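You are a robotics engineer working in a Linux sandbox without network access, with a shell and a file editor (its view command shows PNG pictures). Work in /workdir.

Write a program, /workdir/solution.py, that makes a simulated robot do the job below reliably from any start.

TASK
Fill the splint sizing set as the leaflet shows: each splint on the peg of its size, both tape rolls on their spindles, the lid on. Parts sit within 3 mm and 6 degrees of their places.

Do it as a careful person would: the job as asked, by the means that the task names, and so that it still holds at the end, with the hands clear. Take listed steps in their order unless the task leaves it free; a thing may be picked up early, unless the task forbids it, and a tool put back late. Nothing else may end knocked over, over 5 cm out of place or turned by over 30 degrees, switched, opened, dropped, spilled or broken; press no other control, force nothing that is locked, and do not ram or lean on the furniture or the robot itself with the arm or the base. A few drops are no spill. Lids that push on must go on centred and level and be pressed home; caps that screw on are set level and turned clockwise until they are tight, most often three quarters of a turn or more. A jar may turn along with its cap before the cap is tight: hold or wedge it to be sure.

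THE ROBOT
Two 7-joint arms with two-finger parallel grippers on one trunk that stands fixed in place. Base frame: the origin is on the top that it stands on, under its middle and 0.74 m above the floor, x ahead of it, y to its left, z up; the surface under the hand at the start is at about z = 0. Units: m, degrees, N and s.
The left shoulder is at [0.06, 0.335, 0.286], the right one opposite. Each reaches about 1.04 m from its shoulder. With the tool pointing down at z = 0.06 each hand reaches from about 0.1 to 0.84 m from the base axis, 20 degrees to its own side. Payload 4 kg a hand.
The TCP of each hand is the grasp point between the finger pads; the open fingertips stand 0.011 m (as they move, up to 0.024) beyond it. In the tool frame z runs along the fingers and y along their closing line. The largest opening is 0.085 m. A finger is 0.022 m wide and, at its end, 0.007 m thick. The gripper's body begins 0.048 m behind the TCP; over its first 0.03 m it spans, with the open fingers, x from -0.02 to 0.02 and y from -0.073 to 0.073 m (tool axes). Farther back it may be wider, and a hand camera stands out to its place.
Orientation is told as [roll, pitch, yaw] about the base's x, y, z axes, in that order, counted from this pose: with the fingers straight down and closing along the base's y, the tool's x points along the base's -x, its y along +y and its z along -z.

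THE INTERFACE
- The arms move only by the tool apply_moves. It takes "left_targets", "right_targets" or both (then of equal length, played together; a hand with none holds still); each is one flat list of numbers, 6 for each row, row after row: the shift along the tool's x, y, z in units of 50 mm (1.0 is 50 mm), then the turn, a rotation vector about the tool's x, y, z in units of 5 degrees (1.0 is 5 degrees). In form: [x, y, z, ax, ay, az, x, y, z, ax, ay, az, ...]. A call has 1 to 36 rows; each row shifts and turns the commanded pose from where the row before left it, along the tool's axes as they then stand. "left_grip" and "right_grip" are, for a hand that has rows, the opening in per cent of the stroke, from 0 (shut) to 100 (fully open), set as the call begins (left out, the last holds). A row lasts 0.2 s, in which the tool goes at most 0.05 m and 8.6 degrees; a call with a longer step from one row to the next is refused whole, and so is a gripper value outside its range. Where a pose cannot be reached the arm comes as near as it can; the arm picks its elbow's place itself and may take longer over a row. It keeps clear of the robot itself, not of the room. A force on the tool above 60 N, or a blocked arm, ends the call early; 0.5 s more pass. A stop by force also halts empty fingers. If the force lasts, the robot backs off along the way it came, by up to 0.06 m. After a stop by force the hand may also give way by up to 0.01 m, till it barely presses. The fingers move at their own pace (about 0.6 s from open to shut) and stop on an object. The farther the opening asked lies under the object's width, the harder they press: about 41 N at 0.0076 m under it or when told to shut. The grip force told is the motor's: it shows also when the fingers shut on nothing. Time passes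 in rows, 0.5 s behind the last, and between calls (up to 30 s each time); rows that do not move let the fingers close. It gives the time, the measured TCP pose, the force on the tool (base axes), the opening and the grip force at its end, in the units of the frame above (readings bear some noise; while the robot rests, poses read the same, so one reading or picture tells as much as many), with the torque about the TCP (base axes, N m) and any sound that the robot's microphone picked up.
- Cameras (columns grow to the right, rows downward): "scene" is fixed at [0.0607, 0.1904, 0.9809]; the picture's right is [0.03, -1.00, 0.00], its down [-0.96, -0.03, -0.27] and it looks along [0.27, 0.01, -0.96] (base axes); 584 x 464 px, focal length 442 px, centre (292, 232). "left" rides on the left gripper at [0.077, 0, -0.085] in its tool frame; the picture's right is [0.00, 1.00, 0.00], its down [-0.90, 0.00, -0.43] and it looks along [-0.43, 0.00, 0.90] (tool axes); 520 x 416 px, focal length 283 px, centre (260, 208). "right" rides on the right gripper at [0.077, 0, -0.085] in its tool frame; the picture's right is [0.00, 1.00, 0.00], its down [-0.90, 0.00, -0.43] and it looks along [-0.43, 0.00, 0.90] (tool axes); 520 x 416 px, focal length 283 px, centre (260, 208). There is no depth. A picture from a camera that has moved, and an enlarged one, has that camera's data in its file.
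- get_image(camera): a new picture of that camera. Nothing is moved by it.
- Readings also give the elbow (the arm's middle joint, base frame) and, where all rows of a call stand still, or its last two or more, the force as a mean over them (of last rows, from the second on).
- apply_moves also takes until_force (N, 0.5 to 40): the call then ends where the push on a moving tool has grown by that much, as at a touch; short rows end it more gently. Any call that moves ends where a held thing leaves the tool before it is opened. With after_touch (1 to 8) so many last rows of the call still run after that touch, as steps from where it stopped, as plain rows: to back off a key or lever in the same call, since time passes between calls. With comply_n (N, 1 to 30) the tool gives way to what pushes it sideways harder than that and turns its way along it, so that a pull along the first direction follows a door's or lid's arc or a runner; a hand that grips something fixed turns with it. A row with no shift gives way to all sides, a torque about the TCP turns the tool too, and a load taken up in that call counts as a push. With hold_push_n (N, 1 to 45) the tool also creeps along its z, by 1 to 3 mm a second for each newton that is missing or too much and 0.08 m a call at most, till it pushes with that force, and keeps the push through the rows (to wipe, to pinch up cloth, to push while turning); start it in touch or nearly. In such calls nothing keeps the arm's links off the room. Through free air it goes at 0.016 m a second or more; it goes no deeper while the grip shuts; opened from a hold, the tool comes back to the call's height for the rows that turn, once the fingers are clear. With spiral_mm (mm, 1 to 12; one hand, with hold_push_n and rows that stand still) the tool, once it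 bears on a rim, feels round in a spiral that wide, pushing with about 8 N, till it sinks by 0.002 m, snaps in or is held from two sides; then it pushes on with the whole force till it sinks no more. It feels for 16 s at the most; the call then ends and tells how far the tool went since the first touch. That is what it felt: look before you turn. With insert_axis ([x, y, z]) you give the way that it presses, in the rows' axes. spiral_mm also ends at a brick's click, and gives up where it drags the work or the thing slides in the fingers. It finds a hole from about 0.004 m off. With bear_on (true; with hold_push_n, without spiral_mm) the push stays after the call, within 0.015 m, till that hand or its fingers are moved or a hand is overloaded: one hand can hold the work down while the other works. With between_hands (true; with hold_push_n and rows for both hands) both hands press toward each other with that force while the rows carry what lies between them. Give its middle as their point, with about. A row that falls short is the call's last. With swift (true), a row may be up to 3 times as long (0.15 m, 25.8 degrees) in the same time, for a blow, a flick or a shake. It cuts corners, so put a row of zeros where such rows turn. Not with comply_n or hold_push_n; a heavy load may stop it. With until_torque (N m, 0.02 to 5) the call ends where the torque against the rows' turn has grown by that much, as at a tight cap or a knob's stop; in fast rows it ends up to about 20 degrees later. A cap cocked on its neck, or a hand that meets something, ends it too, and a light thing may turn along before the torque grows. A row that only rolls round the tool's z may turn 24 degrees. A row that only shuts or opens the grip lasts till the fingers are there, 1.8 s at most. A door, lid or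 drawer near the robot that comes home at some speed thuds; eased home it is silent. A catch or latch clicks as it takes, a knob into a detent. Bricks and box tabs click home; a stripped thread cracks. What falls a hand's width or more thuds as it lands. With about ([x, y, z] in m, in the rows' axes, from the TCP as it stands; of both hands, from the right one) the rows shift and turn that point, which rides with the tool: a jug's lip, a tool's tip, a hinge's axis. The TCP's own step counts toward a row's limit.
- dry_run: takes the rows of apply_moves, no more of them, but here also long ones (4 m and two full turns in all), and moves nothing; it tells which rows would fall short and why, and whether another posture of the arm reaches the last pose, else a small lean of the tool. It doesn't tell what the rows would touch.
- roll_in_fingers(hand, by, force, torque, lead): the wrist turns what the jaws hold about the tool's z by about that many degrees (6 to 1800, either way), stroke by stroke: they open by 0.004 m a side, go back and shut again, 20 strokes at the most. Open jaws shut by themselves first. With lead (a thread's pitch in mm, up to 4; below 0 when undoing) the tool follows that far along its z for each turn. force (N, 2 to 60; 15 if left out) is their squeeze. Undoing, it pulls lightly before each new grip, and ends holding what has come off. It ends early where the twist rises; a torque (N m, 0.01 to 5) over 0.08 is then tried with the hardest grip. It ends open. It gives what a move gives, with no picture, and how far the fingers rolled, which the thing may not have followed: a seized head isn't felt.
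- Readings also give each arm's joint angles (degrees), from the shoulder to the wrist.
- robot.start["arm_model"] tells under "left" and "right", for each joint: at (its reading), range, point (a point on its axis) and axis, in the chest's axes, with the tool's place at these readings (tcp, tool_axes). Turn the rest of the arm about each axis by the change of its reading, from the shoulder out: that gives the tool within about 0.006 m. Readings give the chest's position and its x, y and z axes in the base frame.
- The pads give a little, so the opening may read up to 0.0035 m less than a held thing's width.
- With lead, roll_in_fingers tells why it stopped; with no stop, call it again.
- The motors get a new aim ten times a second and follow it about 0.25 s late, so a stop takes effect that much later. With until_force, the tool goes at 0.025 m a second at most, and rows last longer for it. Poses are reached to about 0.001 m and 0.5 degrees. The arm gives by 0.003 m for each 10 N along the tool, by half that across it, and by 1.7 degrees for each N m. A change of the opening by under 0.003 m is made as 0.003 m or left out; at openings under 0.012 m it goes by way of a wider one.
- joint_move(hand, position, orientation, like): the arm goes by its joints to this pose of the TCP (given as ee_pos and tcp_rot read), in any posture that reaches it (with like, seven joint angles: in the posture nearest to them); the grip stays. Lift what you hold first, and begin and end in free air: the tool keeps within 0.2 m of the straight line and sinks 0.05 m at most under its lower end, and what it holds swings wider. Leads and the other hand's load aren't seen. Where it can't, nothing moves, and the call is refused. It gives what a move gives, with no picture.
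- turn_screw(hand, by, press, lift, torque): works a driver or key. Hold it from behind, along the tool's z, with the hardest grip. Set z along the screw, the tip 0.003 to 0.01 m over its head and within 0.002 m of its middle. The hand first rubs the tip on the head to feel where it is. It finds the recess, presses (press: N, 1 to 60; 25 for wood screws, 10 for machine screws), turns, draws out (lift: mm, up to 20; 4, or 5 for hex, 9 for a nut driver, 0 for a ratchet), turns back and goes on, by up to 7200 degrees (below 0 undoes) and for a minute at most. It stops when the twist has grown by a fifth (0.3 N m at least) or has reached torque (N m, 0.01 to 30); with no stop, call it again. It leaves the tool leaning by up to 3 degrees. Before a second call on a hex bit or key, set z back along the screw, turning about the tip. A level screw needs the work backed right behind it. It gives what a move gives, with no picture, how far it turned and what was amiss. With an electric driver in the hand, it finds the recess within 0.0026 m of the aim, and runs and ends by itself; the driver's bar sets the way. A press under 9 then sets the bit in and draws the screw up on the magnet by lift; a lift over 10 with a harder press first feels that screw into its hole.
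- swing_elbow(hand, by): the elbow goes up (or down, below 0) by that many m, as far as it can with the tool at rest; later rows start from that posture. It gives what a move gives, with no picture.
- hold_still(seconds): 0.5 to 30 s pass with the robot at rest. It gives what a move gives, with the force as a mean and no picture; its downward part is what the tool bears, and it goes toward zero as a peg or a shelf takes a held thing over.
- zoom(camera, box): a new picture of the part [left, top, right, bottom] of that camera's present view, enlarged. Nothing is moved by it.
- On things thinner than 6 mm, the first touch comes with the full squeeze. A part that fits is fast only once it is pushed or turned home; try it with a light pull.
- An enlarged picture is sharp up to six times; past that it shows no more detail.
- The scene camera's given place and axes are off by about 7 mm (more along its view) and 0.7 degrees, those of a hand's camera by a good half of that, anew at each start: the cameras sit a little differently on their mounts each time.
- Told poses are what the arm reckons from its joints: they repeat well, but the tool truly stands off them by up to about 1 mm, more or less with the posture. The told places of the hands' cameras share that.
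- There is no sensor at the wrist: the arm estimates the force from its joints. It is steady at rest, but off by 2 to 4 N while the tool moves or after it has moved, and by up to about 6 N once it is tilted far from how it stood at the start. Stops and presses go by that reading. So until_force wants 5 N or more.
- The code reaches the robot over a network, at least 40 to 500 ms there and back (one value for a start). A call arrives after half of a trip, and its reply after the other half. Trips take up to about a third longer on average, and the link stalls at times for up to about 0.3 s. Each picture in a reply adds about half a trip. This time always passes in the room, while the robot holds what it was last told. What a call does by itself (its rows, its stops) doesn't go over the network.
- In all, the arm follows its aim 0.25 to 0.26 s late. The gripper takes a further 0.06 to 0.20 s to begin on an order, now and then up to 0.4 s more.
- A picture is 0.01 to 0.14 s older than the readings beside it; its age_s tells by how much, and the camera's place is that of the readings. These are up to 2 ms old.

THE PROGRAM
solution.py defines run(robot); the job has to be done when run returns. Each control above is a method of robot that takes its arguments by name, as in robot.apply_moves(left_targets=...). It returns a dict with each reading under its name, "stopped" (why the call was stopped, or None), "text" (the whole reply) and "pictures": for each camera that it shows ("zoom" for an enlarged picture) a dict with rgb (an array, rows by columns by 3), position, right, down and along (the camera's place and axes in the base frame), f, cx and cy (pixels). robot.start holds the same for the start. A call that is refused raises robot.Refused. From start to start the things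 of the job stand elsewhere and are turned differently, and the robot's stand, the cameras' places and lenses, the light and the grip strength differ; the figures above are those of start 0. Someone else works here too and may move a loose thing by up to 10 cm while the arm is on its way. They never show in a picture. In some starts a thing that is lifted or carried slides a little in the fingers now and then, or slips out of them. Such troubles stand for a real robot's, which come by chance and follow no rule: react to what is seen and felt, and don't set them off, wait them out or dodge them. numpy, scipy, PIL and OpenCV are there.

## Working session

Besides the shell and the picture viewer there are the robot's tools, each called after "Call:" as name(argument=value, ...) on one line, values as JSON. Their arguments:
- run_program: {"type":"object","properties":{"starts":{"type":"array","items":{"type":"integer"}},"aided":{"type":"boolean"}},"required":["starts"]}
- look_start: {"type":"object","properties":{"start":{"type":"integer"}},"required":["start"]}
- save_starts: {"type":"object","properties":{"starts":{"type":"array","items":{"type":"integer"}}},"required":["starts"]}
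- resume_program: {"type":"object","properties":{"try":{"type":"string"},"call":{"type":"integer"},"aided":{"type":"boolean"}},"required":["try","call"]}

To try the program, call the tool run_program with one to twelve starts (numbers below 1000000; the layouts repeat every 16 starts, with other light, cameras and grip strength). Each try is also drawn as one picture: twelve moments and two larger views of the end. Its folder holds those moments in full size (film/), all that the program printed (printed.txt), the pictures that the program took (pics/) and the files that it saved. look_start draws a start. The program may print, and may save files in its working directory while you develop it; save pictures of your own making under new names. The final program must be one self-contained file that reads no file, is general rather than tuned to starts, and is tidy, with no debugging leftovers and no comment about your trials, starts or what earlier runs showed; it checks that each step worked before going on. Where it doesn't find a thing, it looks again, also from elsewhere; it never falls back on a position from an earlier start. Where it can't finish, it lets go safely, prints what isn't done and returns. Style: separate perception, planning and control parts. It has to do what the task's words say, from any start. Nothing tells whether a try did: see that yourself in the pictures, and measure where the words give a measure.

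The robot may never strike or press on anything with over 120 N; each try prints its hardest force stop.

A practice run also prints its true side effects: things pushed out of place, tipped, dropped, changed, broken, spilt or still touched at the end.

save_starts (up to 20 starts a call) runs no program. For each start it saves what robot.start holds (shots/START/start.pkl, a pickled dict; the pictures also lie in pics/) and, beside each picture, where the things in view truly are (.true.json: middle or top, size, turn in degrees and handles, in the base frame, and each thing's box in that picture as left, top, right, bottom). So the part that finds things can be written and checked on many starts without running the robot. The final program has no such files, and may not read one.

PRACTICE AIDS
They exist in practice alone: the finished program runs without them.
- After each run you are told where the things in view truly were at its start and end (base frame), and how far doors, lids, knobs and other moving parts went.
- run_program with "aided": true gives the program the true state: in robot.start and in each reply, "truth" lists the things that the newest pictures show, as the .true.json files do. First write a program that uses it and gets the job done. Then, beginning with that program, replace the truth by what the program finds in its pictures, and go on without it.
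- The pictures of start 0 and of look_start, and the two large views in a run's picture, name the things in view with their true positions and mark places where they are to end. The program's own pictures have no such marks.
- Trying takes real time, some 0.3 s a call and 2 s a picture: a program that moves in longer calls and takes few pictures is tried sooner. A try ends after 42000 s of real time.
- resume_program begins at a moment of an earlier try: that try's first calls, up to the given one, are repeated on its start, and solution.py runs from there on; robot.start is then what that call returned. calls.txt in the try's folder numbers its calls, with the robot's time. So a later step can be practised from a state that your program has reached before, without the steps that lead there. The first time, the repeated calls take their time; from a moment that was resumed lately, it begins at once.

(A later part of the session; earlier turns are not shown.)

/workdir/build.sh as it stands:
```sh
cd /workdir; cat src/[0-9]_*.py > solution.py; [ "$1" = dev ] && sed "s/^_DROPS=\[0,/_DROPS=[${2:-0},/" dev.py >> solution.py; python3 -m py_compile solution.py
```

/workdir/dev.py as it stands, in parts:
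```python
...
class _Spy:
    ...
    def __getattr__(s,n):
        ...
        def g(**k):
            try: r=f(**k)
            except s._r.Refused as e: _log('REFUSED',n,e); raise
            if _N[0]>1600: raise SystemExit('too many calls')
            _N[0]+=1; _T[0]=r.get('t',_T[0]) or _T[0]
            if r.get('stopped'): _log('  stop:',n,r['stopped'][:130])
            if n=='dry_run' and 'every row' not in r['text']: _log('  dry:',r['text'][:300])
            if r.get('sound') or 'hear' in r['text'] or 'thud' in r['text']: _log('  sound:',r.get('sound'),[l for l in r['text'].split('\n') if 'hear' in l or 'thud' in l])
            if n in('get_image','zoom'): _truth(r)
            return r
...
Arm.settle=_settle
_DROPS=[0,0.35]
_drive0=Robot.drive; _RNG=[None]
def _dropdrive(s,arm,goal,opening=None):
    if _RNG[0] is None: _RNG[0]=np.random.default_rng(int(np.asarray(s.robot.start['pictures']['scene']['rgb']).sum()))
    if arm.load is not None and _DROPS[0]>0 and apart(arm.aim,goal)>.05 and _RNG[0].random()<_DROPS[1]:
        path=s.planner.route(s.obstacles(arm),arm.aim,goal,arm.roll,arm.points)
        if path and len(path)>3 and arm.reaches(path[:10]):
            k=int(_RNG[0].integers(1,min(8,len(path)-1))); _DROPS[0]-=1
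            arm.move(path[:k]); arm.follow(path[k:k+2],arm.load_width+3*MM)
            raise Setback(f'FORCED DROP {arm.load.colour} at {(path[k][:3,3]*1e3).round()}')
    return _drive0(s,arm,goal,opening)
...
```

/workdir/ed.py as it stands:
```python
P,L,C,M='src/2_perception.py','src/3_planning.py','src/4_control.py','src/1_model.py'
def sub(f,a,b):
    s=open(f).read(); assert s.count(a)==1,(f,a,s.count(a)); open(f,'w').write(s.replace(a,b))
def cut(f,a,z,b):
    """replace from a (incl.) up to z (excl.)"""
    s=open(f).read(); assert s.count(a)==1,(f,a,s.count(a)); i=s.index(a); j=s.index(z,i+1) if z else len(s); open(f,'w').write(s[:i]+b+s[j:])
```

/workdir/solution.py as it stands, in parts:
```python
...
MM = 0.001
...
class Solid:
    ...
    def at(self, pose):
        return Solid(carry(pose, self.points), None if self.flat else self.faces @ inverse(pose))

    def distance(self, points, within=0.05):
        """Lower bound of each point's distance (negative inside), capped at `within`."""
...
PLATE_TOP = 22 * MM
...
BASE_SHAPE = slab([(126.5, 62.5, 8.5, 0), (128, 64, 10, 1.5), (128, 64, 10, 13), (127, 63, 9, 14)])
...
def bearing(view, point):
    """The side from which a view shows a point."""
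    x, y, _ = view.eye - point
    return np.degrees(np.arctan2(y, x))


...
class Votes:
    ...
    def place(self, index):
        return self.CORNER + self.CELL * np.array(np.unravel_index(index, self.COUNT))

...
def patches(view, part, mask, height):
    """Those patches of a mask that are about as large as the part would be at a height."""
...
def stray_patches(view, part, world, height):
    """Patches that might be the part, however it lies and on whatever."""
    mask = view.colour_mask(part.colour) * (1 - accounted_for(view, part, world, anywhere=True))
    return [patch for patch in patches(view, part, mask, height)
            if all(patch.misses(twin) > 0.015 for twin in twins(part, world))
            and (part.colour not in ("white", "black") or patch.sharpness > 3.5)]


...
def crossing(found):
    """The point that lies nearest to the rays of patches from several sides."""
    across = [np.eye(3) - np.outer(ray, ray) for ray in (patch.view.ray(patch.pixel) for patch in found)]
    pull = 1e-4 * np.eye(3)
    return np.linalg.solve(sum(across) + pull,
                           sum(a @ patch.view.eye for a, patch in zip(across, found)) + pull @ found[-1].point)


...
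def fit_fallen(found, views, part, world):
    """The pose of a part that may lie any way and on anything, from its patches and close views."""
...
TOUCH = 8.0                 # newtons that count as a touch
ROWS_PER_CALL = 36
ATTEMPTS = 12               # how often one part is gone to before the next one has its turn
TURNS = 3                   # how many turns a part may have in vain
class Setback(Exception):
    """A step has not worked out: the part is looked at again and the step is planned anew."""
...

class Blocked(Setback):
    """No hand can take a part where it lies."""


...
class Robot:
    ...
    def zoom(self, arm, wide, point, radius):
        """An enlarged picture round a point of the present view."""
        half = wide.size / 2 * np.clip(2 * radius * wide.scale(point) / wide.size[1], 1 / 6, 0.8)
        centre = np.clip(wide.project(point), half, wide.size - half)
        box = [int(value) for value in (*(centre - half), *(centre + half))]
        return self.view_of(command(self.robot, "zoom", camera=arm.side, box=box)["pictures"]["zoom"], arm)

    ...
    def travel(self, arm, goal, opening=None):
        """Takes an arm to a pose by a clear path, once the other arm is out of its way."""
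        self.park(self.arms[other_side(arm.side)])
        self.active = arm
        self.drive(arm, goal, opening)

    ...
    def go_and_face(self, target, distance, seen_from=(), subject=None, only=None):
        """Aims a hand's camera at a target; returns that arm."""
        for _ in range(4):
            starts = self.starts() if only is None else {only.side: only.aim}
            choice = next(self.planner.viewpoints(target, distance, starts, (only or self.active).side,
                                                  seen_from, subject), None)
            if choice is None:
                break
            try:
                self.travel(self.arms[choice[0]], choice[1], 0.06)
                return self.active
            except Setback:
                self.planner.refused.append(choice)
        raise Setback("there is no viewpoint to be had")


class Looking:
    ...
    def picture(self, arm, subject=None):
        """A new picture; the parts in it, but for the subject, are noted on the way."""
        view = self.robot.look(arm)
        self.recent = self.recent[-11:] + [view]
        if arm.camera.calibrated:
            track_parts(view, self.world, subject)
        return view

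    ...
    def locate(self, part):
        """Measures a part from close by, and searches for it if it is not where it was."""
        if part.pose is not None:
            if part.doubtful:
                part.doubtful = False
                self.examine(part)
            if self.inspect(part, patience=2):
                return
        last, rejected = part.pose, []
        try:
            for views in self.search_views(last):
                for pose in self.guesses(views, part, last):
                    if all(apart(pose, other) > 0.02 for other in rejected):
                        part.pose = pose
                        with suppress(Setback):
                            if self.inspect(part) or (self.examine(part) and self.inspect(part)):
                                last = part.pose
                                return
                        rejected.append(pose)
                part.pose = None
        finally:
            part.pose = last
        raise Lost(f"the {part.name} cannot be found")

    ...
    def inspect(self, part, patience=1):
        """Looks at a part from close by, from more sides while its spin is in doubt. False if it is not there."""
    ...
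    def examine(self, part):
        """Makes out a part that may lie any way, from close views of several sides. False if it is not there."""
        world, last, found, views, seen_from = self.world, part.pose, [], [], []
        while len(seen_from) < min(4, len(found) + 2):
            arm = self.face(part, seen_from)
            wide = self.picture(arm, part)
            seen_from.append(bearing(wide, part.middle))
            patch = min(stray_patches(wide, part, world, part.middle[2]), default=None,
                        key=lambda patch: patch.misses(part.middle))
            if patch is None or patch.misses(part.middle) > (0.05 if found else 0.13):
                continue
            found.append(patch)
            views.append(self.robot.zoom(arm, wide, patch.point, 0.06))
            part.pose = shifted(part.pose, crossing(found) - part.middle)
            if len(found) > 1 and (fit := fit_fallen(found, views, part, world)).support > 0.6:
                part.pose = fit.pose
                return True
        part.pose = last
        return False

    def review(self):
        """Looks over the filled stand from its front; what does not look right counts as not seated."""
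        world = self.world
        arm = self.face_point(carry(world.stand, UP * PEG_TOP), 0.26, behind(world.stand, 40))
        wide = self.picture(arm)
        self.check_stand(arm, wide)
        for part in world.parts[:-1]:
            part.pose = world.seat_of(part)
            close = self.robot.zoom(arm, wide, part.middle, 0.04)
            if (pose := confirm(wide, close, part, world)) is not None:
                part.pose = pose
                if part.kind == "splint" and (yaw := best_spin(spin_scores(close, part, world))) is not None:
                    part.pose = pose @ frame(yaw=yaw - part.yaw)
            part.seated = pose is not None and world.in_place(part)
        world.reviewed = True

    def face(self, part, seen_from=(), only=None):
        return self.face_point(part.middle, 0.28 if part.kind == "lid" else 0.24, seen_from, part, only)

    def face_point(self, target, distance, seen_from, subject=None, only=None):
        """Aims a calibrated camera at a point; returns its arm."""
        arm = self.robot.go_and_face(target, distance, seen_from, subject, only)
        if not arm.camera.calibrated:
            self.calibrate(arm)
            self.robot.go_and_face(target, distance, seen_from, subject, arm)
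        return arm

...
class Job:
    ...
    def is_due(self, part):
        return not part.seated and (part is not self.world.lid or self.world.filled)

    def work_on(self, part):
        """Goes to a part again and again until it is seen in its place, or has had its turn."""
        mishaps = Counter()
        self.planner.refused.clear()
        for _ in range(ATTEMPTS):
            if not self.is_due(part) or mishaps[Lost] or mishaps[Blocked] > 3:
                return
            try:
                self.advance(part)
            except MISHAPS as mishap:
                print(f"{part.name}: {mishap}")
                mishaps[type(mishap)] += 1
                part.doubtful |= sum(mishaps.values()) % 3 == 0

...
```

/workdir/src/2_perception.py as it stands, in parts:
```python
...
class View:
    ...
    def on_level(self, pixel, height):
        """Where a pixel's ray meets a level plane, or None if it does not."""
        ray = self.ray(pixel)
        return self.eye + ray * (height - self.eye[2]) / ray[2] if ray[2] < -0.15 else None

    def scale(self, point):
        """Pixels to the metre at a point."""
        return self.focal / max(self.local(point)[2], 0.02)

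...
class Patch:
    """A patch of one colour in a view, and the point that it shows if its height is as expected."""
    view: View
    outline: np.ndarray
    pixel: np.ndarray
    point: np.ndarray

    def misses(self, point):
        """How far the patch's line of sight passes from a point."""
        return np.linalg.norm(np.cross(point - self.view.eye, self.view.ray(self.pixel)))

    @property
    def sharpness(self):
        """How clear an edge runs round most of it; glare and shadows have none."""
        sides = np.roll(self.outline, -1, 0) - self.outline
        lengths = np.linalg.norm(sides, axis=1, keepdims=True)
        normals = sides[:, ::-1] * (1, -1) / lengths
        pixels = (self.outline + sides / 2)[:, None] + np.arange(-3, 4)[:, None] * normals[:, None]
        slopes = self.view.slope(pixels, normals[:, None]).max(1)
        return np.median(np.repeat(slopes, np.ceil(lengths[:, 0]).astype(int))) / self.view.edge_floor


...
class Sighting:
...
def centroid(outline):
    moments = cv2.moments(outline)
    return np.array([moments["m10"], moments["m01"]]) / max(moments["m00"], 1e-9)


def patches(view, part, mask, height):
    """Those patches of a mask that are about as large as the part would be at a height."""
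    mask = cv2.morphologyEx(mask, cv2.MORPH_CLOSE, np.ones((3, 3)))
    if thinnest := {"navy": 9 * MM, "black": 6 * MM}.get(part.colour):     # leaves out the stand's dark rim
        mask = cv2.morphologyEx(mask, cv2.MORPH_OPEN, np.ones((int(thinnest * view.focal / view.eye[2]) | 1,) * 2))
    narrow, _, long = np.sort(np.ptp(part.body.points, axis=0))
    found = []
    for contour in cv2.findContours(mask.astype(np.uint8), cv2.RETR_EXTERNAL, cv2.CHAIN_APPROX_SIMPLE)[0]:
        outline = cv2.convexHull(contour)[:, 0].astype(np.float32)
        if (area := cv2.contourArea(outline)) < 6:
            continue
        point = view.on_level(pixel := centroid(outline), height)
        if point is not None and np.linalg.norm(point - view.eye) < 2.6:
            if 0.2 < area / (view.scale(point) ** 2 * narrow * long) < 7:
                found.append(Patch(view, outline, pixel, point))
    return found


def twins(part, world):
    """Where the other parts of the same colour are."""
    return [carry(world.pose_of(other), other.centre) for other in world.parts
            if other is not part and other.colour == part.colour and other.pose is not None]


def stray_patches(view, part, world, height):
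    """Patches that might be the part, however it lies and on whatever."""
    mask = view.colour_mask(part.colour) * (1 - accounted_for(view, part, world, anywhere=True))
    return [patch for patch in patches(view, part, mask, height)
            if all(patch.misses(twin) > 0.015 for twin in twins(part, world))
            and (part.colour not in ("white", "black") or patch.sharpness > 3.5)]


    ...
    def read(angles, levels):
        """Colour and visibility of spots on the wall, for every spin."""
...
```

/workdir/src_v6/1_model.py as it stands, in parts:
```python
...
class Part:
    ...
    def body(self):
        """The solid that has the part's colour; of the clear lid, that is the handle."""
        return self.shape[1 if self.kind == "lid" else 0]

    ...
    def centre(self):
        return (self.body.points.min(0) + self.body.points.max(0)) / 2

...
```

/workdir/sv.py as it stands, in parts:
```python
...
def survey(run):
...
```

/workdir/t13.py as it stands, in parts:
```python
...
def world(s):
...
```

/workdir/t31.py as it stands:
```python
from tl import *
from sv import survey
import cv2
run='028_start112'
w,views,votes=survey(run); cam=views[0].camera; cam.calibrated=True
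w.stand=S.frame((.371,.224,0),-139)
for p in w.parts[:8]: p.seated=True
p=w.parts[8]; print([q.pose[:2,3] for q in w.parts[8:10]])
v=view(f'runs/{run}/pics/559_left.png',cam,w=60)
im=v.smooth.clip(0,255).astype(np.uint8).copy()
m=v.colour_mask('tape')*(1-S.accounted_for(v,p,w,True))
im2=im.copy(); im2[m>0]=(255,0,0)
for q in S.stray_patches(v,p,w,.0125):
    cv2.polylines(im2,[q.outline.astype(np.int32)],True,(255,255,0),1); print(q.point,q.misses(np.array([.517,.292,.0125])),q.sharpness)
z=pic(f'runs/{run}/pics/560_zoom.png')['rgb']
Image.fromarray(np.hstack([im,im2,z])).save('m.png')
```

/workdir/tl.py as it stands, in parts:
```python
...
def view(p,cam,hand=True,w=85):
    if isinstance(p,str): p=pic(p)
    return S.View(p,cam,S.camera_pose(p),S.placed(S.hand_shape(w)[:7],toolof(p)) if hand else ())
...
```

View /workdir/m.png

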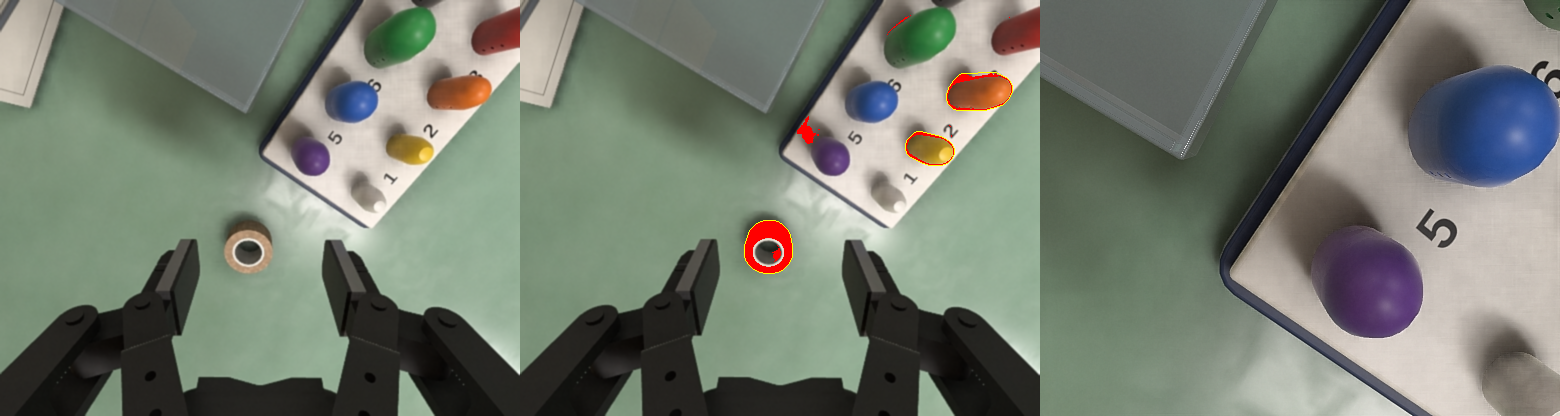

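```bash
cd /workdir; cat > e12.py <<'E'
from ed import *
sub(P,'''    """A patch of one colour in a view, and the point that it shows if its height is as expected."""
    view: View
    outline: np.ndarray
    pixel: np.ndarray
    point: np.ndarray
''','''    """A patch of one colour in a view, and the point that it shows if its height is as expected.
    Its bulk is its coloured area, counted in the part's smallest cross-section."""
    view: View
    outline: np.ndarray
    pixel: np.ndarray
    point: np.ndarray
    bulk: float
''')
cut(P,'''    narrow, _, long = np.sort(np.ptp(part.body.points, axis=0))
''','''def twins(part, world):''','''    narrow, wide, long = np.sort(np.ptp(part.body.points, axis=0))
    _, labels, boxes, _ = cv2.connectedComponentsWithStats(mask.astype(np.uint8))
    found = []
    for label in np.flatnonzero(boxes[1:, -1] > 6) + 1:
        left, top, width, tall, coloured = boxes[label]
        pixels = np.argwhere(labels[top:top + tall, left:left + width].T == label) + (left, top)
        outline = cv2.convexHull(pixels.astype(np.float32))[:, 0]
        if (area := cv2.contourArea(outline)) < 6:
            continue
        point = view.on_level(pixel := centroid(outline), height)
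        if point is not None and np.linalg.norm(point - view.eye) < 2.6:
            if 0.2 < area / (view.scale(point) ** 2 * narrow * long) < 7:
                found.append(Patch(view, outline, pixel, point, coloured / (view.scale(point) ** 2 * narrow * wide)))
    return found


''')
E
python3 e12.py; sh build.sh; cat > t27.py <<'E'
from tl import *
from sv import survey
from multiprocessing import Pool
def job(run):
    w,views,votes=survey(run); out=[]
    for p in w.parts:
        if p.pose is None: out.append((p.colour,None,None,run)); continue
        for v in views:
            for q in S.stray_patches(v,p,w,p.centre[2]):
                out.append((p.colour,q.misses(p.middle)<.012,float(q.sharpness),q.bulk))
    return out
runs=[os.path.basename(r) for r in sorted(glob.glob('runs/02[078]_*'))]
with Pool(2) as P: res=sum(P.map(job,runs),[])
print([r for r in res if r[1] is None])
for c in dict.fromkeys(r[0] for r in res):
    t=np.array([r[2:] for r in res if r[0]==c and r[1]==True]); f=np.array([r[2:] for r in res if r[0]==c and r[1]==False])
    print(c,len(t),np.percentile(t[:,0],[0,1,5,50]).round(1),np.percentile(t[:,1],[0,1,5,50]).round(2),'false',len(f),(f[:,1]<.35).sum(),((f[:,1]<.35)|(f[:,0]<3.5)).sum())
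E
python3 t27.py; sed -i 's/q.sharpness)/q.sharpness,q.bulk)/; s/w.stand=S.frame((.371,.224,0),-139)/w.stand=S.frame((.371,.224,0),-139); cam.table+=(-.02,0,0)/' t31.py; python3 t31.py
```

```text
[]
black 172 [ 6.3  6.6  8.7 17.1] [0.47 0.48 0.53 0.72] false 222 0 0
green 143 [4.6 4.9 5.9 9.7] [0.52 0.6  0.9  1.32] false 40 0 1
blue 155 [3.5 4.3 5.4 9.8] [0.42 0.46 0.69 1.18] false 42 1 1
purple 153 [4.  4.5 5.4 8.7] [0.48 0.53 0.66 1.02] false 29 0 0
red 179 [ 4.6  5.4  6.9 12.5] [0.54 0.66 0.77 1.16] false 35 0 0
orange 152 [4.9 5.3 6.  8.4] [0.55 0.62 0.72 1.06] false 156 3 99
yellow 156 [3.8 4.5 4.9 7.6] [0.61 0.7  0.79 1.24] false 101 3 54
white 157 [3.6 3.8 4.2 8.4] [0.57 0.65 0.91 1.36] false 980 122 122
tape 343 [0.5 4.1 4.9 8.5] [0.38 0.65 1.12 1.4 ] false 5592 1493 1625
navy 173 [ 6.5  7.   8.1 12. ] [0.95 1.8  2.57 3.31] false 38 0 6
[array([0.5669, 0.486 ]), array([0.1617, 0.0542])]
[0.3498 0.2561 0.0125] 0.14805818987226788 32.722449836005 0.28138963582980536
[0.4762 0.2532 0.0125] 0.05632200322189039 10.495965761569204 0.27789290724417887
[0.3884 0.2897 0.0125] 0.1175767816106635 29.73804754979421 0.18817406802934727
[0.5355 0.3416 0.0125] 0.04696141195787611 11.171568883956077 1.191019671295549
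```

```bash
cd /workdir; grep -n "bulk" src/*.py; cat > e13.py <<'E'
from ed import *
sub(P,'''    return [patch for patch in patches(view, part, mask, height)
            if all(patch.misses(twin) > 0.015 for twin in twins(part, world))
            and (part.colour not in ("white", "black") or patch.sharpness > 3.5)]
''','''    found = [patch for patch in patches(view, part, mask, height) if patch.bulk > 0.35 and patch.sharpness > 3.2
             and all(patch.misses(twin) > 0.015 for twin in twins(part, world))]
    for patch in found:
        if BASE_SHAPE.at(world.stand).distance(patch.point[None] * (1, 1, 0))[0] < MM:
            patch.point = view.on_level(patch.pixel, max(height, PLATE_TOP + part.width / 2))
    return found
''')
sub(C,'''class Blocked(Setback):''','''class Hidden(Setback):
    """No camera can be brought to show a place."""


class Blocked(Setback):''')
sub(C,'''            if choice is None:
                break
            try:
                self.travel(self.arms[choice[0]], choice[1], 0.06)
                return self.active
            except Setback:
                self.planner.refused.append(choice)
        raise Setback("there is no viewpoint to be had")
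''','''            if choice is None:
                raise Hidden("there is no viewpoint to be had")
            try:
                self.travel(self.arms[choice[0]], choice[1], 0.06)
                return self.active
            except Setback:
                self.planner.refused.append(choice)
        raise Setback("no viewpoint can be reached")
''')
sub(C,'''        if part.pose is not None:
            if part.doubtful:
                part.doubtful = False
                self.examine(part)
            if self.inspect(part, patience=2):
                return
        last, rejected = part.pose, []
''','''        if part.pose is not None:
            with suppress(Hidden):
                if part.doubtful:
                    part.doubtful = False
                    self.examine(part)
                if self.inspect(part, patience=2):
                    return
        last, rejected = part.pose, []
''')
cut(C,'''        world, last, found, views, seen_from = self.world, part.pose, [], [], []
''','''    def review(self):''','''        world, spot, found, views, seen_from = self.world, part.middle, [], [], []
        while len(seen_from) < min(4, len(found) + 2):
            try:
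                arm = self.face_point(spot, SIGHT[part.kind], seen_from, part)
            except Hidden:
                break
            wide = self.picture(arm, part)
            seen_from.append(bearing(wide, spot))
            patch = min(stray_patches(wide, part, world, spot[2]), default=None, key=lambda patch: patch.misses(spot))
            if patch is None or patch.misses(spot) > (0.05 if found else 0.13):
                continue
            found.append(patch)
            views.append(self.robot.zoom(arm, wide, patch.point, 0.06))
            spot = crossing(found)
            if len(found) > 1 and (fit := fit_fallen(found, views, part, world)).support > 0.6:
                part.pose = fit.pose
                return True
        return False

''')
sub(C,'''        return self.face_point(part.middle, 0.28 if part.kind == "lid" else 0.24, seen_from, part, only)
''','''        return self.face_point(part.middle, SIGHT[part.kind], seen_from, part, only)
''')
sub(C,'''ROWS_PER_CALL = 36
''','''SIGHT = {"splint": 0.24, "roll": 0.24, "lid": 0.28}     # from how far a part is measured
ROWS_PER_CALL = 36
''')
sub(C,'''            if not self.is_due(part) or mishaps[Lost] or mishaps[Blocked] > 3:
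''','''            if not self.is_due(part) or mishaps[Lost] > 1 or mishaps[Blocked] > 3:
''')
E
python3 e13.py; sh build.sh; python3 t31.py; grep -n "Hidden" solution.py
```

```text
src/2_perception.py:463:    Its bulk is its coloured area, counted in the part's smallest cross-section."""
src/2_perception.py:468:    bulk: float
[array([0.5669, 0.486 ]), array([0.1617, 0.0542])]
[0.5355 0.3416 0.0125] 0.04696141195787611 11.171568883956077 1.191019671295549
1693:class Hidden(Setback):
1891:                raise Hidden("there is no viewpoint to be had")
2003:            with suppress(Hidden):
2086:            except Hidden:
```

```bash
cd /workdir; sed -i 's/^_DROPS=\[0,0.35\]/_DROPS=[0,0.2]/; s/if _N\[0\]>1600/if _N[0]>2000/' dev.py; python3 - <<'E'
s=open('/workdir/dev.py').read()
s=s.replace("_RNG[0].random()<_DROPS[1]:","_RNG[0].random()<_DROPS[1]*(2.5 if arm.load.kind=='roll' else .7):")
open('/workdir/dev.py','w').write(s)
E
sh build.sh dev 4; awk '$1>=40 && $1<=130' runs/028_start113/calls.txt | awk '{printf "%s:%s ",$1,substr($4,1,5)}'; python3 - <<'E'
from tl import *
run='028_start113'
fs=sorted(glob.glob(f'runs/{run}/pics/*.png'),key=lambda f:int(os.path.basename(f).split('_')[0]))
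z=[f for f in fs if 'zoom' in f][:12]; print(z)
ims=[np.array(Image.open(f).convert('RGB').resize((325,260))) for f in z]
Image.fromarray(np.vstack([np.hstack(ims[:6]),np.hstack(ims[6:])])).save('m.png')
E
```

```text
40:hold_ 41:get_i 42:dry_r 43:apply 44:hold_ 45:get_i 46:dry_r 47:apply 48:joint 49:hold_ 50:get_i 51:zoom 52:dry_r 53:apply 54:hold_ 55:get_i 56:zoom 57:dry_r 58:apply 59:hold_ 60:get_i 61:zoom 62:dry_r 63:apply 64:apply 65:apply 66:dry_r 67:apply 68:hold_ 69:get_i 70:zoom 71:dry_r 72:apply 73:hold_ 74:get_i 75:zoom 76:hold_ 77:get_i 78:zoom 79:dry_r 80:apply 81:hold_ 82:get_i 83:zoom 84:dry_r 85:apply 86:apply 87:apply 88:hold_ 89:get_i 90:zoom 91:apply 92:apply 93:dry_r 94:apply 95:joint 96:hold_ 97:get_i 98:zoom 99:apply 100:apply 101:apply 102:apply 103:apply 104:hold_ 105:get_i 106:zoom 107:dry_r 108:apply 109:hold_ 110:get_i 111:zoom 112:dry_r 113:apply 114:joint 115:hold_ 116:get_i 117:zoom 118:dry_r 119:apply 120:apply 121:apply 122:hold_ 123:get_i 124:zoom 125:apply 126:apply 127:dry_r 128:apply 129:hold_ 130:get_i ['runs/028_start113/pics/062_zoom.png', 'runs/028_start113/pics/068_zoom.png', 'runs/028_start113/pics/074_zoom.png', 'runs/028_start113/pics/085_zoom.png', 'runs/028_start113/pics/091_zoom.png', 'runs/028_start113/pics/094_zoom.png', 'runs/028_start113/pics/100_zoom.png', 'runs/028_start113/pics/108_zoom.png', 'runs/028_start113/pics/117_zoom.png', 'runs/028_start113/pics/126_zoom.png', 'runs/028_start113/pics/132_zoom.png', 'runs/028_start113/pics/139_zoom.png']
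```

View /workdir/m.png

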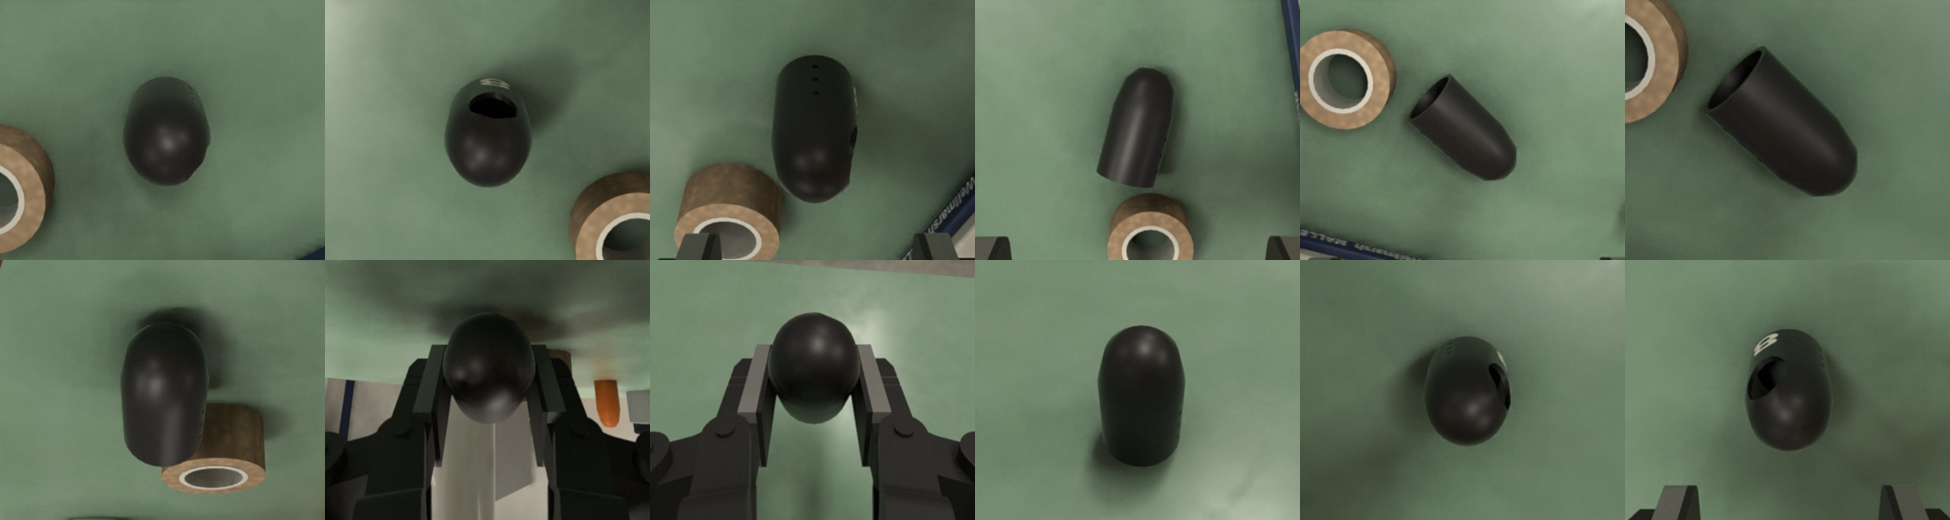

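Call:
run_program(starts=[48,51,53,55,57,59,62,63], aided=true)

```text
start 48: the program ran to its end; ended at 921 s after 657 calls; force stops 0; side effects: none; picture: runs/029_start48/film.png
truly, at the start (base frame, m): sizing stand middle [0.371, 0.223, 0.025], turned -139.0 degrees; white mallet splint middle [0.538, 0.343, 0.02], turned 27.0 degrees; yellow mallet splint middle [0.176, 0.169, 0.021], turned -171.0 degrees; orange mallet splint middle [0.296, -0.019, 0.022], turned -175.0 degrees; red mallet splint middle [0.552, 0.254, 0.023], turned 103.0 degrees; purple mallet splint middle [0.212, 0.108, 0.024], turned 89.0 degrees; blue mallet splint middle [0.134, 0.212, 0.025], turned -102.0 degrees; green mallet splint middle [0.497, 0.448, 0.026], turned -7.0 degrees; black mallet splint middle [0.273, 0.335, 0.027], turned -164.0 degrees; strapping tape roll middle [0.573, 0.48, 0.013], turned 120.0 degrees; strapping tape roll middle [0.166, 0.053, 0.013], turned 64.0 degrees; sizing set lid middle [0.46, 0.09, 0.047], turned -134.0 degrees; sizing set leaflet middle [0.593, -0.038, 0.133], turned -137.0 degrees
truly, at the end (base frame, m): sizing stand middle [0.371, 0.223, 0.025], turned -139.0 degrees; white mallet splint middle [0.429, 0.311, 0.042], turned -139.0 degrees; yellow mallet splint middle [0.394, 0.282, 0.043], turned -138.0 degrees; orange mallet splint middle [0.36, 0.252, 0.044], turned -138.0 degrees; red mallet splint middle [0.325, 0.221, 0.045], turned -139.0 degrees; purple mallet splint middle [0.467, 0.268, 0.046], turned -139.0 degrees; blue mallet splint middle [0.433, 0.238, 0.047], turned -139.0 degrees; green mallet splint middle [0.398, 0.208, 0.048], turned -139.0 degrees; black mallet splint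 middle [0.363, 0.177, 0.049], turned -138.0 degrees; strapping tape roll middle [0.32, 0.14, 0.035], turned -40.0 degrees; strapping tape roll middle [0.282, 0.184, 0.035], turned 172.0 degrees; sizing set lid middle [0.371, 0.225, 0.061], turned -139.0 degrees; sizing set leaflet middle [0.593, -0.038, 0.133], turned -137.0 degrees
tape roll 1: FORCED DROP tape at [479. 243. 125.]
tape roll 2: FORCED DROP tape at [224.  95. 126.]
tape roll 2: FORCED DROP tape at [284. 183. 126.]
tape roll 2: FORCED DROP tape at [263. 142. 126.]
The set is filled and closed.

start 51: the program ran to its end; ended at 1217 s after 1050 calls; force stops 0; side effects: none; picture: runs/029_start51/film.png
truly, at the start (base frame, m): sizing stand middle [0.214, -0.056, 0.025], turned -43.0 degrees; white mallet splint middle [0.05, 0.196, 0.02], turned 129.0 degrees; yellow mallet splint middle [0.328, -0.311, 0.021], turned 66.0 degrees; orange mallet splint middle [0.47, -0.062, 0.022], turned 30.0 degrees; red mallet splint middle [0.291, -0.225, 0.023], turned -70.0 degrees; purple mallet splint middle [0.373, -0.174, 0.024], turned 132.0 degrees; blue mallet splint middle [0.256, -0.269, 0.025], turned 119.0 degrees; green mallet splint middle [-0.012, 0.138, 0.026], turned 96.0 degrees; black mallet splint middle [0.039, -0.113, 0.027], turned -101.0 degrees; strapping tape roll middle [0.047, 0.101, 0.013], turned -106.0 degrees; strapping tape roll middle [0.176, -0.253, 0.013], turned -127.0 degrees; sizing set lid middle [0.332, 0.042, 0.047], turned -46.0 degrees; sizing set leaflet middle [0.5, 0.13, 0.133], turned -46.0 degrees
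truly, at the end (base frame, m): sizing stand middle [0.214, -0.056, 0.025], turned -43.0 degrees; white mallet splint middle [0.12, -0.007, 0.042], turned -45.0 degrees; yellow mallet splint middle [0.154, -0.038, 0.043], turned -46.0 degrees; orange mallet splint middle [0.188, -0.069, 0.044], turned -43.0 degrees; red mallet splint middle [0.221, -0.101, 0.045], turned -40.0 degrees; purple mallet splint middle [0.16, 0.036, 0.046], turned -42.0 degrees; blue mallet splint middle [0.194, 0.004, 0.047], turned -45.0 degrees; green mallet splint middle [0.227, -0.027, 0.048], turned -43.0 degrees; black mallet splint middle [0.261, -0.058, 0.049], turned -41.0 degrees; strapping tape roll middle [0.302, -0.097, 0.035], turned 163.0 degrees; strapping tape roll middle [0.263, -0.141, 0.035], turned -106.0 degrees; sizing set lid middle [0.215, -0.056, 0.061], turned -43.0 degrees; sizing set leaflet middle [0.5, 0.131, 0.133], turned -46.0 degrees
black splint (size 8): FORCED DROP black at [182. -93. 131.]
black splint (size 8): the black splint (size 8) has slipped out
black splint (size 8): FORCED DROP black at [ 512. -219.  129.]
black splint (size 8): FORCED DROP black at [ 434. -177.  132.]
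black splint (size 8): the fingers have missed the black splint (size 8)
black splint (size 8): the right arm was stopped (stopped in row 10 (right hand): the held thing left the tool; the commanded pose is now the measured one)
blue splint (size 6): FORCED DROP blue at [ 250. -216.  132.]
black splint (size 8): the left arm was stopped (stopped in row 21 (left hand): the arm was blocked; the commanded pose is now the measured one)
The set is filled and closed.

start 53: the program ran to its end; ended at 1188 s after 886 calls; force stops 0; side effects: none; picture: runs/029_start53/film.png
truly, at the start (base frame, m): sizing stand middle [0.37, 0.218, 0.025], turned -135.0 degrees; white mallet splint middle [0.655, 0.236, 0.02], turned -147.0 degrees; yellow mallet splint middle [0.219, 0.078, 0.021], turned 2.0 degrees; orange mallet splint middle [0.347, 0.007, 0.022], turned -93.0 degrees; red mallet splint middle [0.508, 0.36, 0.023], turned 1.0 degrees; purple mallet splint middle [0.068, 0.056, 0.024], turned -103.0 degrees; blue mallet splint middle [0.308, 0.327, 0.025], turned 27.0 degrees; green mallet splint middle [0.516, 0.451, 0.026], turned 53.0 degrees; black mallet splint middle [0.355, 0.528, 0.027], turned 33.0 degrees; strapping tape roll middle [0.586, 0.287, 0.013], turned 125.0 degrees; strapping tape roll middle [0.221, 0.236, 0.013], turned -56.0 degrees; sizing set lid middle [0.492, 0.125, 0.047], turned -133.0 degrees; sizing set leaflet middle [0.618, -0.011, 0.133], turned -137.0 degrees
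truly, at the end (base frame, m): sizing stand middle [0.37, 0.218, 0.025], turned -135.0 degrees; white mallet splint middle [0.423, 0.309, 0.042], turned -135.0 degrees; yellow mallet splint middle [0.39, 0.278, 0.043], turned -136.0 degrees; orange mallet splint middle [0.357, 0.245, 0.044], turned -135.0 degrees; red mallet splint middle [0.324, 0.213, 0.045], turned -134.0 degrees; purple mallet splint middle [0.463, 0.268, 0.046], turned -133.0 degrees; blue mallet splint middle [0.43, 0.236, 0.047], turned -135.0 degrees; green mallet splint middle [0.398, 0.204, 0.048], turned -136.0 degrees; black mallet splint middle [0.365, 0.171, 0.049], turned -135.0 degrees; strapping tape roll middle [0.283, 0.173, 0.035], turned -128.0 degrees; strapping tape roll middle [0.323, 0.133, 0.035], turned 53.0 degrees; sizing set lid middle [0.37, 0.218, 0.061], turned -135.0 degrees; sizing set leaflet middle [0.618, -0.011, 0.133], turned -137.0 degrees; set sleeves carton middle [0.237, -0.414, 0.06], turned -133.0 degrees
red splint (size 4): FORCED DROP red at [484. 321. 133.]
tape roll 1: FORCED DROP tape at [325. 131. 125.]
tape roll 1: FORCED DROP tape at [289. 203. 143.]
tape roll 2: FORCED DROP tape at [378. 172. 126.]
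The set is filled and closed.

start 55: the program ran to its end; ended at 698 s after 566 calls; force stops 0; side effects: none; picture: runs/029_start55/film.png
truly, at the start (base frame, m): sizing stand middle [0.325, 0.27, 0.025], turned -137.0 degrees; white mallet splint middle [0.548, 0.357, 0.02], turned 28.0 degrees; yellow mallet splint middle [0.168, 0.339, 0.021], turned -27.0 degrees; orange mallet splint middle [0.039, 0.115, 0.022], turned -159.0 degrees; red mallet splint middle [0.552, 0.561, 0.023], turned -179.0 degrees; purple mallet splint middle [0.093, 0.216, 0.024], turned -75.0 degrees; blue mallet splint middle [0.263, -0.035, 0.025], turned -86.0 degrees; green mallet splint middle [0.511, 0.467, 0.026], turned 20.0 degrees; black mallet splint middle [0.601, 0.375, 0.027], turned -171.0 degrees; strapping tape roll middle [0.209, 0.029, 0.013], turned -5.0 degrees; sizing set lid middle [0.434, 0.14, 0.047], turned -139.0 degrees; sizing set leaflet middle [0.546, -0.02, 0.133], turned -137.0 degrees
truly, at the end (base frame, m): sizing stand middle [0.326, 0.27, 0.025], turned -137.0 degrees; white mallet splint middle [0.381, 0.36, 0.042], turned -137.0 degrees; yellow mallet splint middle [0.348, 0.329, 0.043], turned -138.0 degrees; orange mallet splint middle [0.314, 0.297, 0.044], turned -137.0 degrees; red mallet splint middle [0.281, 0.266, 0.045], turned -136.0 degrees; purple mallet splint middle [0.421, 0.317, 0.046], turned -137.0 degrees; blue mallet splint middle [0.388, 0.286, 0.047], turned -136.0 degrees; green mallet splint middle [0.354, 0.255, 0.048], turned -136.0 degrees; black mallet splint middle [0.32, 0.223, 0.049], turned -137.0 degrees; strapping tape roll middle [0.238, 0.228, 0.035], turned 71.0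 degrees; strapping tape roll middle [0.278, 0.185, 0.035], turned -4.0 degrees; sizing set lid middle [0.326, 0.27, 0.061], turned -137.0 degrees; sizing set leaflet middle [0.546, -0.02, 0.133], turned -137.0 degrees
The set is filled and closed.

start 57: the program ran to its end; ended at 933 s after 613 calls; force stops 0; side effects: none; picture: runs/029_start57/film.png
truly, at the start (base frame, m): sizing stand middle [0.279, 0.314, 0.025], turned -57.0 degrees; white mallet splint middle [0.488, 0.359, 0.02], turned -21.0 degrees; yellow mallet splint middle [0.315, -0.036, 0.021], turned 120.0 degrees; orange mallet splint middle [0.084, 0.041, 0.022], turned 73.0 degrees; red mallet splint middle [0.424, 0.391, 0.023], turned 128.0 degrees; purple mallet splint middle [0.14, 0.208, 0.024], turned 13.0 degrees; blue mallet splint middle [0.123, -0.005, 0.025], turned -155.0 degrees; green mallet splint middle [0.613, 0.241, 0.026], turned -87.0 degrees; black mallet splint middle [0.55, 0.543, 0.027], turned 60.0 degrees; strapping tape roll middle [0.546, 0.288, 0.013], turned 81.0 degrees; strapping tape roll middle [0.217, 0.156, 0.013], turned -18.0 degrees; sizing set lid middle [0.413, 0.114, 0.047], turned -138.0 degrees; sizing set leaflet middle [0.599, -0.023, 0.133], turned -135.0 degrees
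truly, at the end (base frame, m): sizing stand middle [0.279, 0.314, 0.025], turned -57.0 degrees; white mallet splint middle [0.201, 0.385, 0.042], turned -56.0 degrees; yellow mallet splint middle [0.225, 0.346, 0.043], turned -57.0 degrees; orange mallet splint middle [0.251, 0.308, 0.044], turned -58.0 degrees; red mallet splint middle [0.276, 0.268, 0.045], turned -59.0 degrees; purple mallet splint middle [0.249, 0.416, 0.046], turned -57.0 degrees; blue mallet splint middle [0.274, 0.378, 0.047], turned -55.0 degrees; green mallet splint middle [0.299, 0.339, 0.048], turned -56.0 degrees; black mallet splint middle [0.324, 0.3, 0.049], turned -56.0 degrees; strapping tape roll middle [0.306, 0.221, 0.035], turned 84.0 degrees; strapping tape roll middle [0.354, 0.252, 0.035], turned -168.0 degrees; sizing set lid middle [0.279, 0.315, 0.061], turned -57.0 degrees
tape roll 1: FORCED DROP tape at [307. 231. 125.]
tape roll 1: FORCED DROP tape at [132. 163. 132.]
The set is filled and closed.

start 59: the program ran to its end; ended at 600 s after 570 calls; force stops 0; side effects: none; picture: runs/029_start59/film.png
truly, at the start (base frame, m): sizing stand middle [0.244, 0.2, 0.025], turned 151.0 degrees; white mallet splint middle [0.378, 0.593, 0.02], turned 92.0 degrees; yellow mallet splint middle [0.34, 0.343, 0.021], turned 34.0 degrees; orange mallet splint middle [0.215, 0.047, 0.022], turned 145.0 degrees; red mallet splint middle [0.396, 0.278, 0.023], turned -18.0 degrees; purple mallet splint middle [0.248, -0.032, 0.024], turned -43.0 degrees; blue mallet splint middle [0.151, -0.064, 0.025], turned 13.0 degrees; green mallet splint middle [0.606, 0.345, 0.026], turned 15.0 degrees; black mallet splint middle [0.459, 0.475, 0.027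], turned 148.0 degrees; strapping tape roll middle [0.455, 0.348, 0.013], turned 166.0 degrees; strapping tape roll middle [0.319, -0.08, 0.013], turned -114.0 degrees; sizing set lid middle [0.486, 0.113, 0.047], turned -133.0 degrees; sizing set leaflet middle [0.592, -0.038, 0.133], turned -135.0 degrees
truly, at the end (base frame, m): sizing stand middle [0.244, 0.2, 0.025], turned 151.0 degrees; white mallet splint middle [0.347, 0.176, 0.042], turned 151.0 degrees; yellow mallet splint middle [0.307, 0.198, 0.043], turned 152.0 degrees; orange mallet splint middle [0.266, 0.22, 0.044], turned 150.0 degrees; red mallet splint middle [0.226, 0.242, 0.045], turned 150.0 degrees; purple mallet splint middle [0.319, 0.124, 0.046], turned 152.0 degrees; blue mallet splint middle [0.279, 0.146, 0.047], turned 152.0 degrees; green mallet splint middle [0.239, 0.168, 0.048], turned 151.0 degrees; black mallet splint middle [0.198, 0.19, 0.049], turned 151.0 degrees; strapping tape roll middle [0.148, 0.219, 0.035], turned 41.0 degrees; strapping tape roll middle [0.177, 0.27, 0.035], turned -131.0 degrees; sizing set lid middle [0.243, 0.2, 0.061], turned -29.0 degrees; sizing set leaflet middle [0.592, -0.038, 0.133], turned -135.0 degrees
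The set is filled and closed.

start 62: the program ran to its end; ended at 820 s after 719 calls; force stops 0; side effects: none; picture: runs/029_start62/film.png
truly, at the start (base frame, m): sizing stand middle [0.366, 0.222, 0.025], turned -132.0 degrees; white mallet splint middle [0.299, 0.297, 0.02], turned 39.0 degrees; yellow mallet splint middle [0.206, 0.091, 0.021], turned -144.0 degrees; orange mallet splint middle [0.308, -0.054, 0.022], turned -127.0 degrees; red mallet splint middle [0.578, 0.391, 0.023], turned 142.0 degrees; purple mallet splint middle [0.146, 0.204, 0.024], turned -64.0 degrees; blue mallet splint middle [0.217, -0.04, 0.025], turned 107.0 degrees; green mallet splint middle [0.686, 0.243, 0.026], turned -172.0 degrees; black mallet splint middle [0.591, 0.301, 0.027], turned -24.0 degrees; strapping tape roll middle [0.227, 0.352, 0.013], turned -33.0 degrees; strapping tape roll middle [0.237, -0.103, 0.013], turned -143.0 degrees; sizing set lid middle [0.482, 0.115, 0.047], turned -134.0 degrees; sizing set leaflet middle [0.593, -0.027, 0.133], turned -135.0 degrees
truly, at the end (base frame, m): sizing stand middle [0.366, 0.222, 0.025], turned -132.0 degrees; white mallet splint middle [0.414, 0.316, 0.042], turned -133.0 degrees; yellow mallet splint middle [0.384, 0.282, 0.043], turned -131.0 degrees; orange mallet splint middle [0.353, 0.249, 0.044], turned -132.0 degrees; red mallet splint middle [0.322, 0.213, 0.045], turned -132.0 degrees; purple mallet splint middle [0.457, 0.278, 0.046], turned -133.0 degrees; blue mallet splint middle [0.426, 0.243, 0.047], turned -131.0 degrees; green mallet splint middle [0.395, 0.209, 0.048], turned -133.0 degrees; black mallet splint middle [0.365, 0.175, 0.049], turned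 -132.0 degrees; strapping tape roll middle [0.325, 0.134, 0.035], turned -74.0 degrees; strapping tape roll middle [0.282, 0.172, 0.035], turned -8.0 degrees; sizing set lid middle [0.367, 0.222, 0.061], turned -132.0 degrees; sizing set leaflet middle [0.593, -0.027, 0.133], turned -135.0 degrees; set sleeves carton middle [0.237, -0.414, 0.06], turned -133.0 degrees
orange splint (size 3): FORCED DROP orange at [370. 120. 132.]
orange splint (size 3): the fingers met something at the orange splint (size 3)
tape roll 1: FORCED DROP tape at [301. 236. 126.]
tape roll 2: FORCED DROP tape at [285. 143. 127.]
tape roll 2: FORCED DROP tape at [282. 173. 125.]
The set is filled and closed.

start 63: the program ran to its end; ended at 1376 s after 948 calls; force stops 0; side effects: none; picture: runs/029_start63/film.png
truly, at the start (base frame, m): sizing stand middle [0.332, 0.254, 0.025], turned -135.0 degrees; white mallet splint middle [0.34, 0.418, 0.02], turned 34.0 degrees; yellow mallet splint middle [0.101, 0.158, 0.021], turned 108.0 degrees; orange mallet splint middle [0.139, 0.106, 0.022], turned -144.0 degrees; red mallet splint middle [0.532, 0.318, 0.023], turned -147.0 degrees; purple mallet splint middle [0.22, 0.408, 0.024], turned 134.0 degrees; blue mallet splint middle [0.112, 0.052, 0.025], turned -82.0 degrees; green mallet splint middle [0.502, 0.27, 0.026], turned -47.0 degrees; black mallet splint middle [0.327, 0.49, 0.027], turned 77.0 degrees; strapping tape roll middle [0.585, 0.284, 0.013], turned -81.0 degrees; strapping tape roll middle [0.125, 0.254, 0.013], turned -123.0 degrees; sizing set lid middle [0.406, 0.115, 0.047], turned -137.0 degrees; sizing set leaflet middle [0.587, 0.036, 0.133], turned -136.0 degrees
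truly, at the end (base frame, m): sizing stand middle [0.332, 0.253, 0.025], turned -135.0 degrees; white mallet splint middle [0.384, 0.345, 0.042], turned -135.0 degrees; yellow mallet splint middle [0.352, 0.313, 0.043], turned -133.0 degrees; orange mallet splint middle [0.319, 0.281, 0.044], turned -136.0 degrees; red mallet splint middle [0.287, 0.247, 0.045], turned -135.0 degrees; purple mallet splint middle [0.425, 0.305, 0.046], turned -134.0 degrees; blue mallet splint middle [0.393, 0.272, 0.047], turned -136.0 degrees; green mallet splint middle [0.36, 0.239, 0.048], turned -136.0 degrees; black mallet splint middle [0.327, 0.207, 0.049], turned -136.0 degrees; strapping tape roll middle [0.287, 0.168, 0.035], turned -23.0 degrees; strapping tape roll middle [0.246, 0.208, 0.035], turned -168.0 degrees; sizing set lid middle [0.332, 0.254, 0.061], turned -135.0 degrees; sizing set leaflet middle [0.587, 0.036, 0.133], turned -136.0 degrees
orange splint (size 3): the fingers have missed the orange splint (size 3)
white splint (size 1): FORCED DROP white at [351. 399. 134.]
white splint (size 1): FORCED DROP white at [396. 661. 130.]
white splint (size 1): FORCED DROP white at [396. 538. 132.]
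tape roll 1: FORCED DROP tape at [425. 180. 126.]
The set is filled and closed.
```

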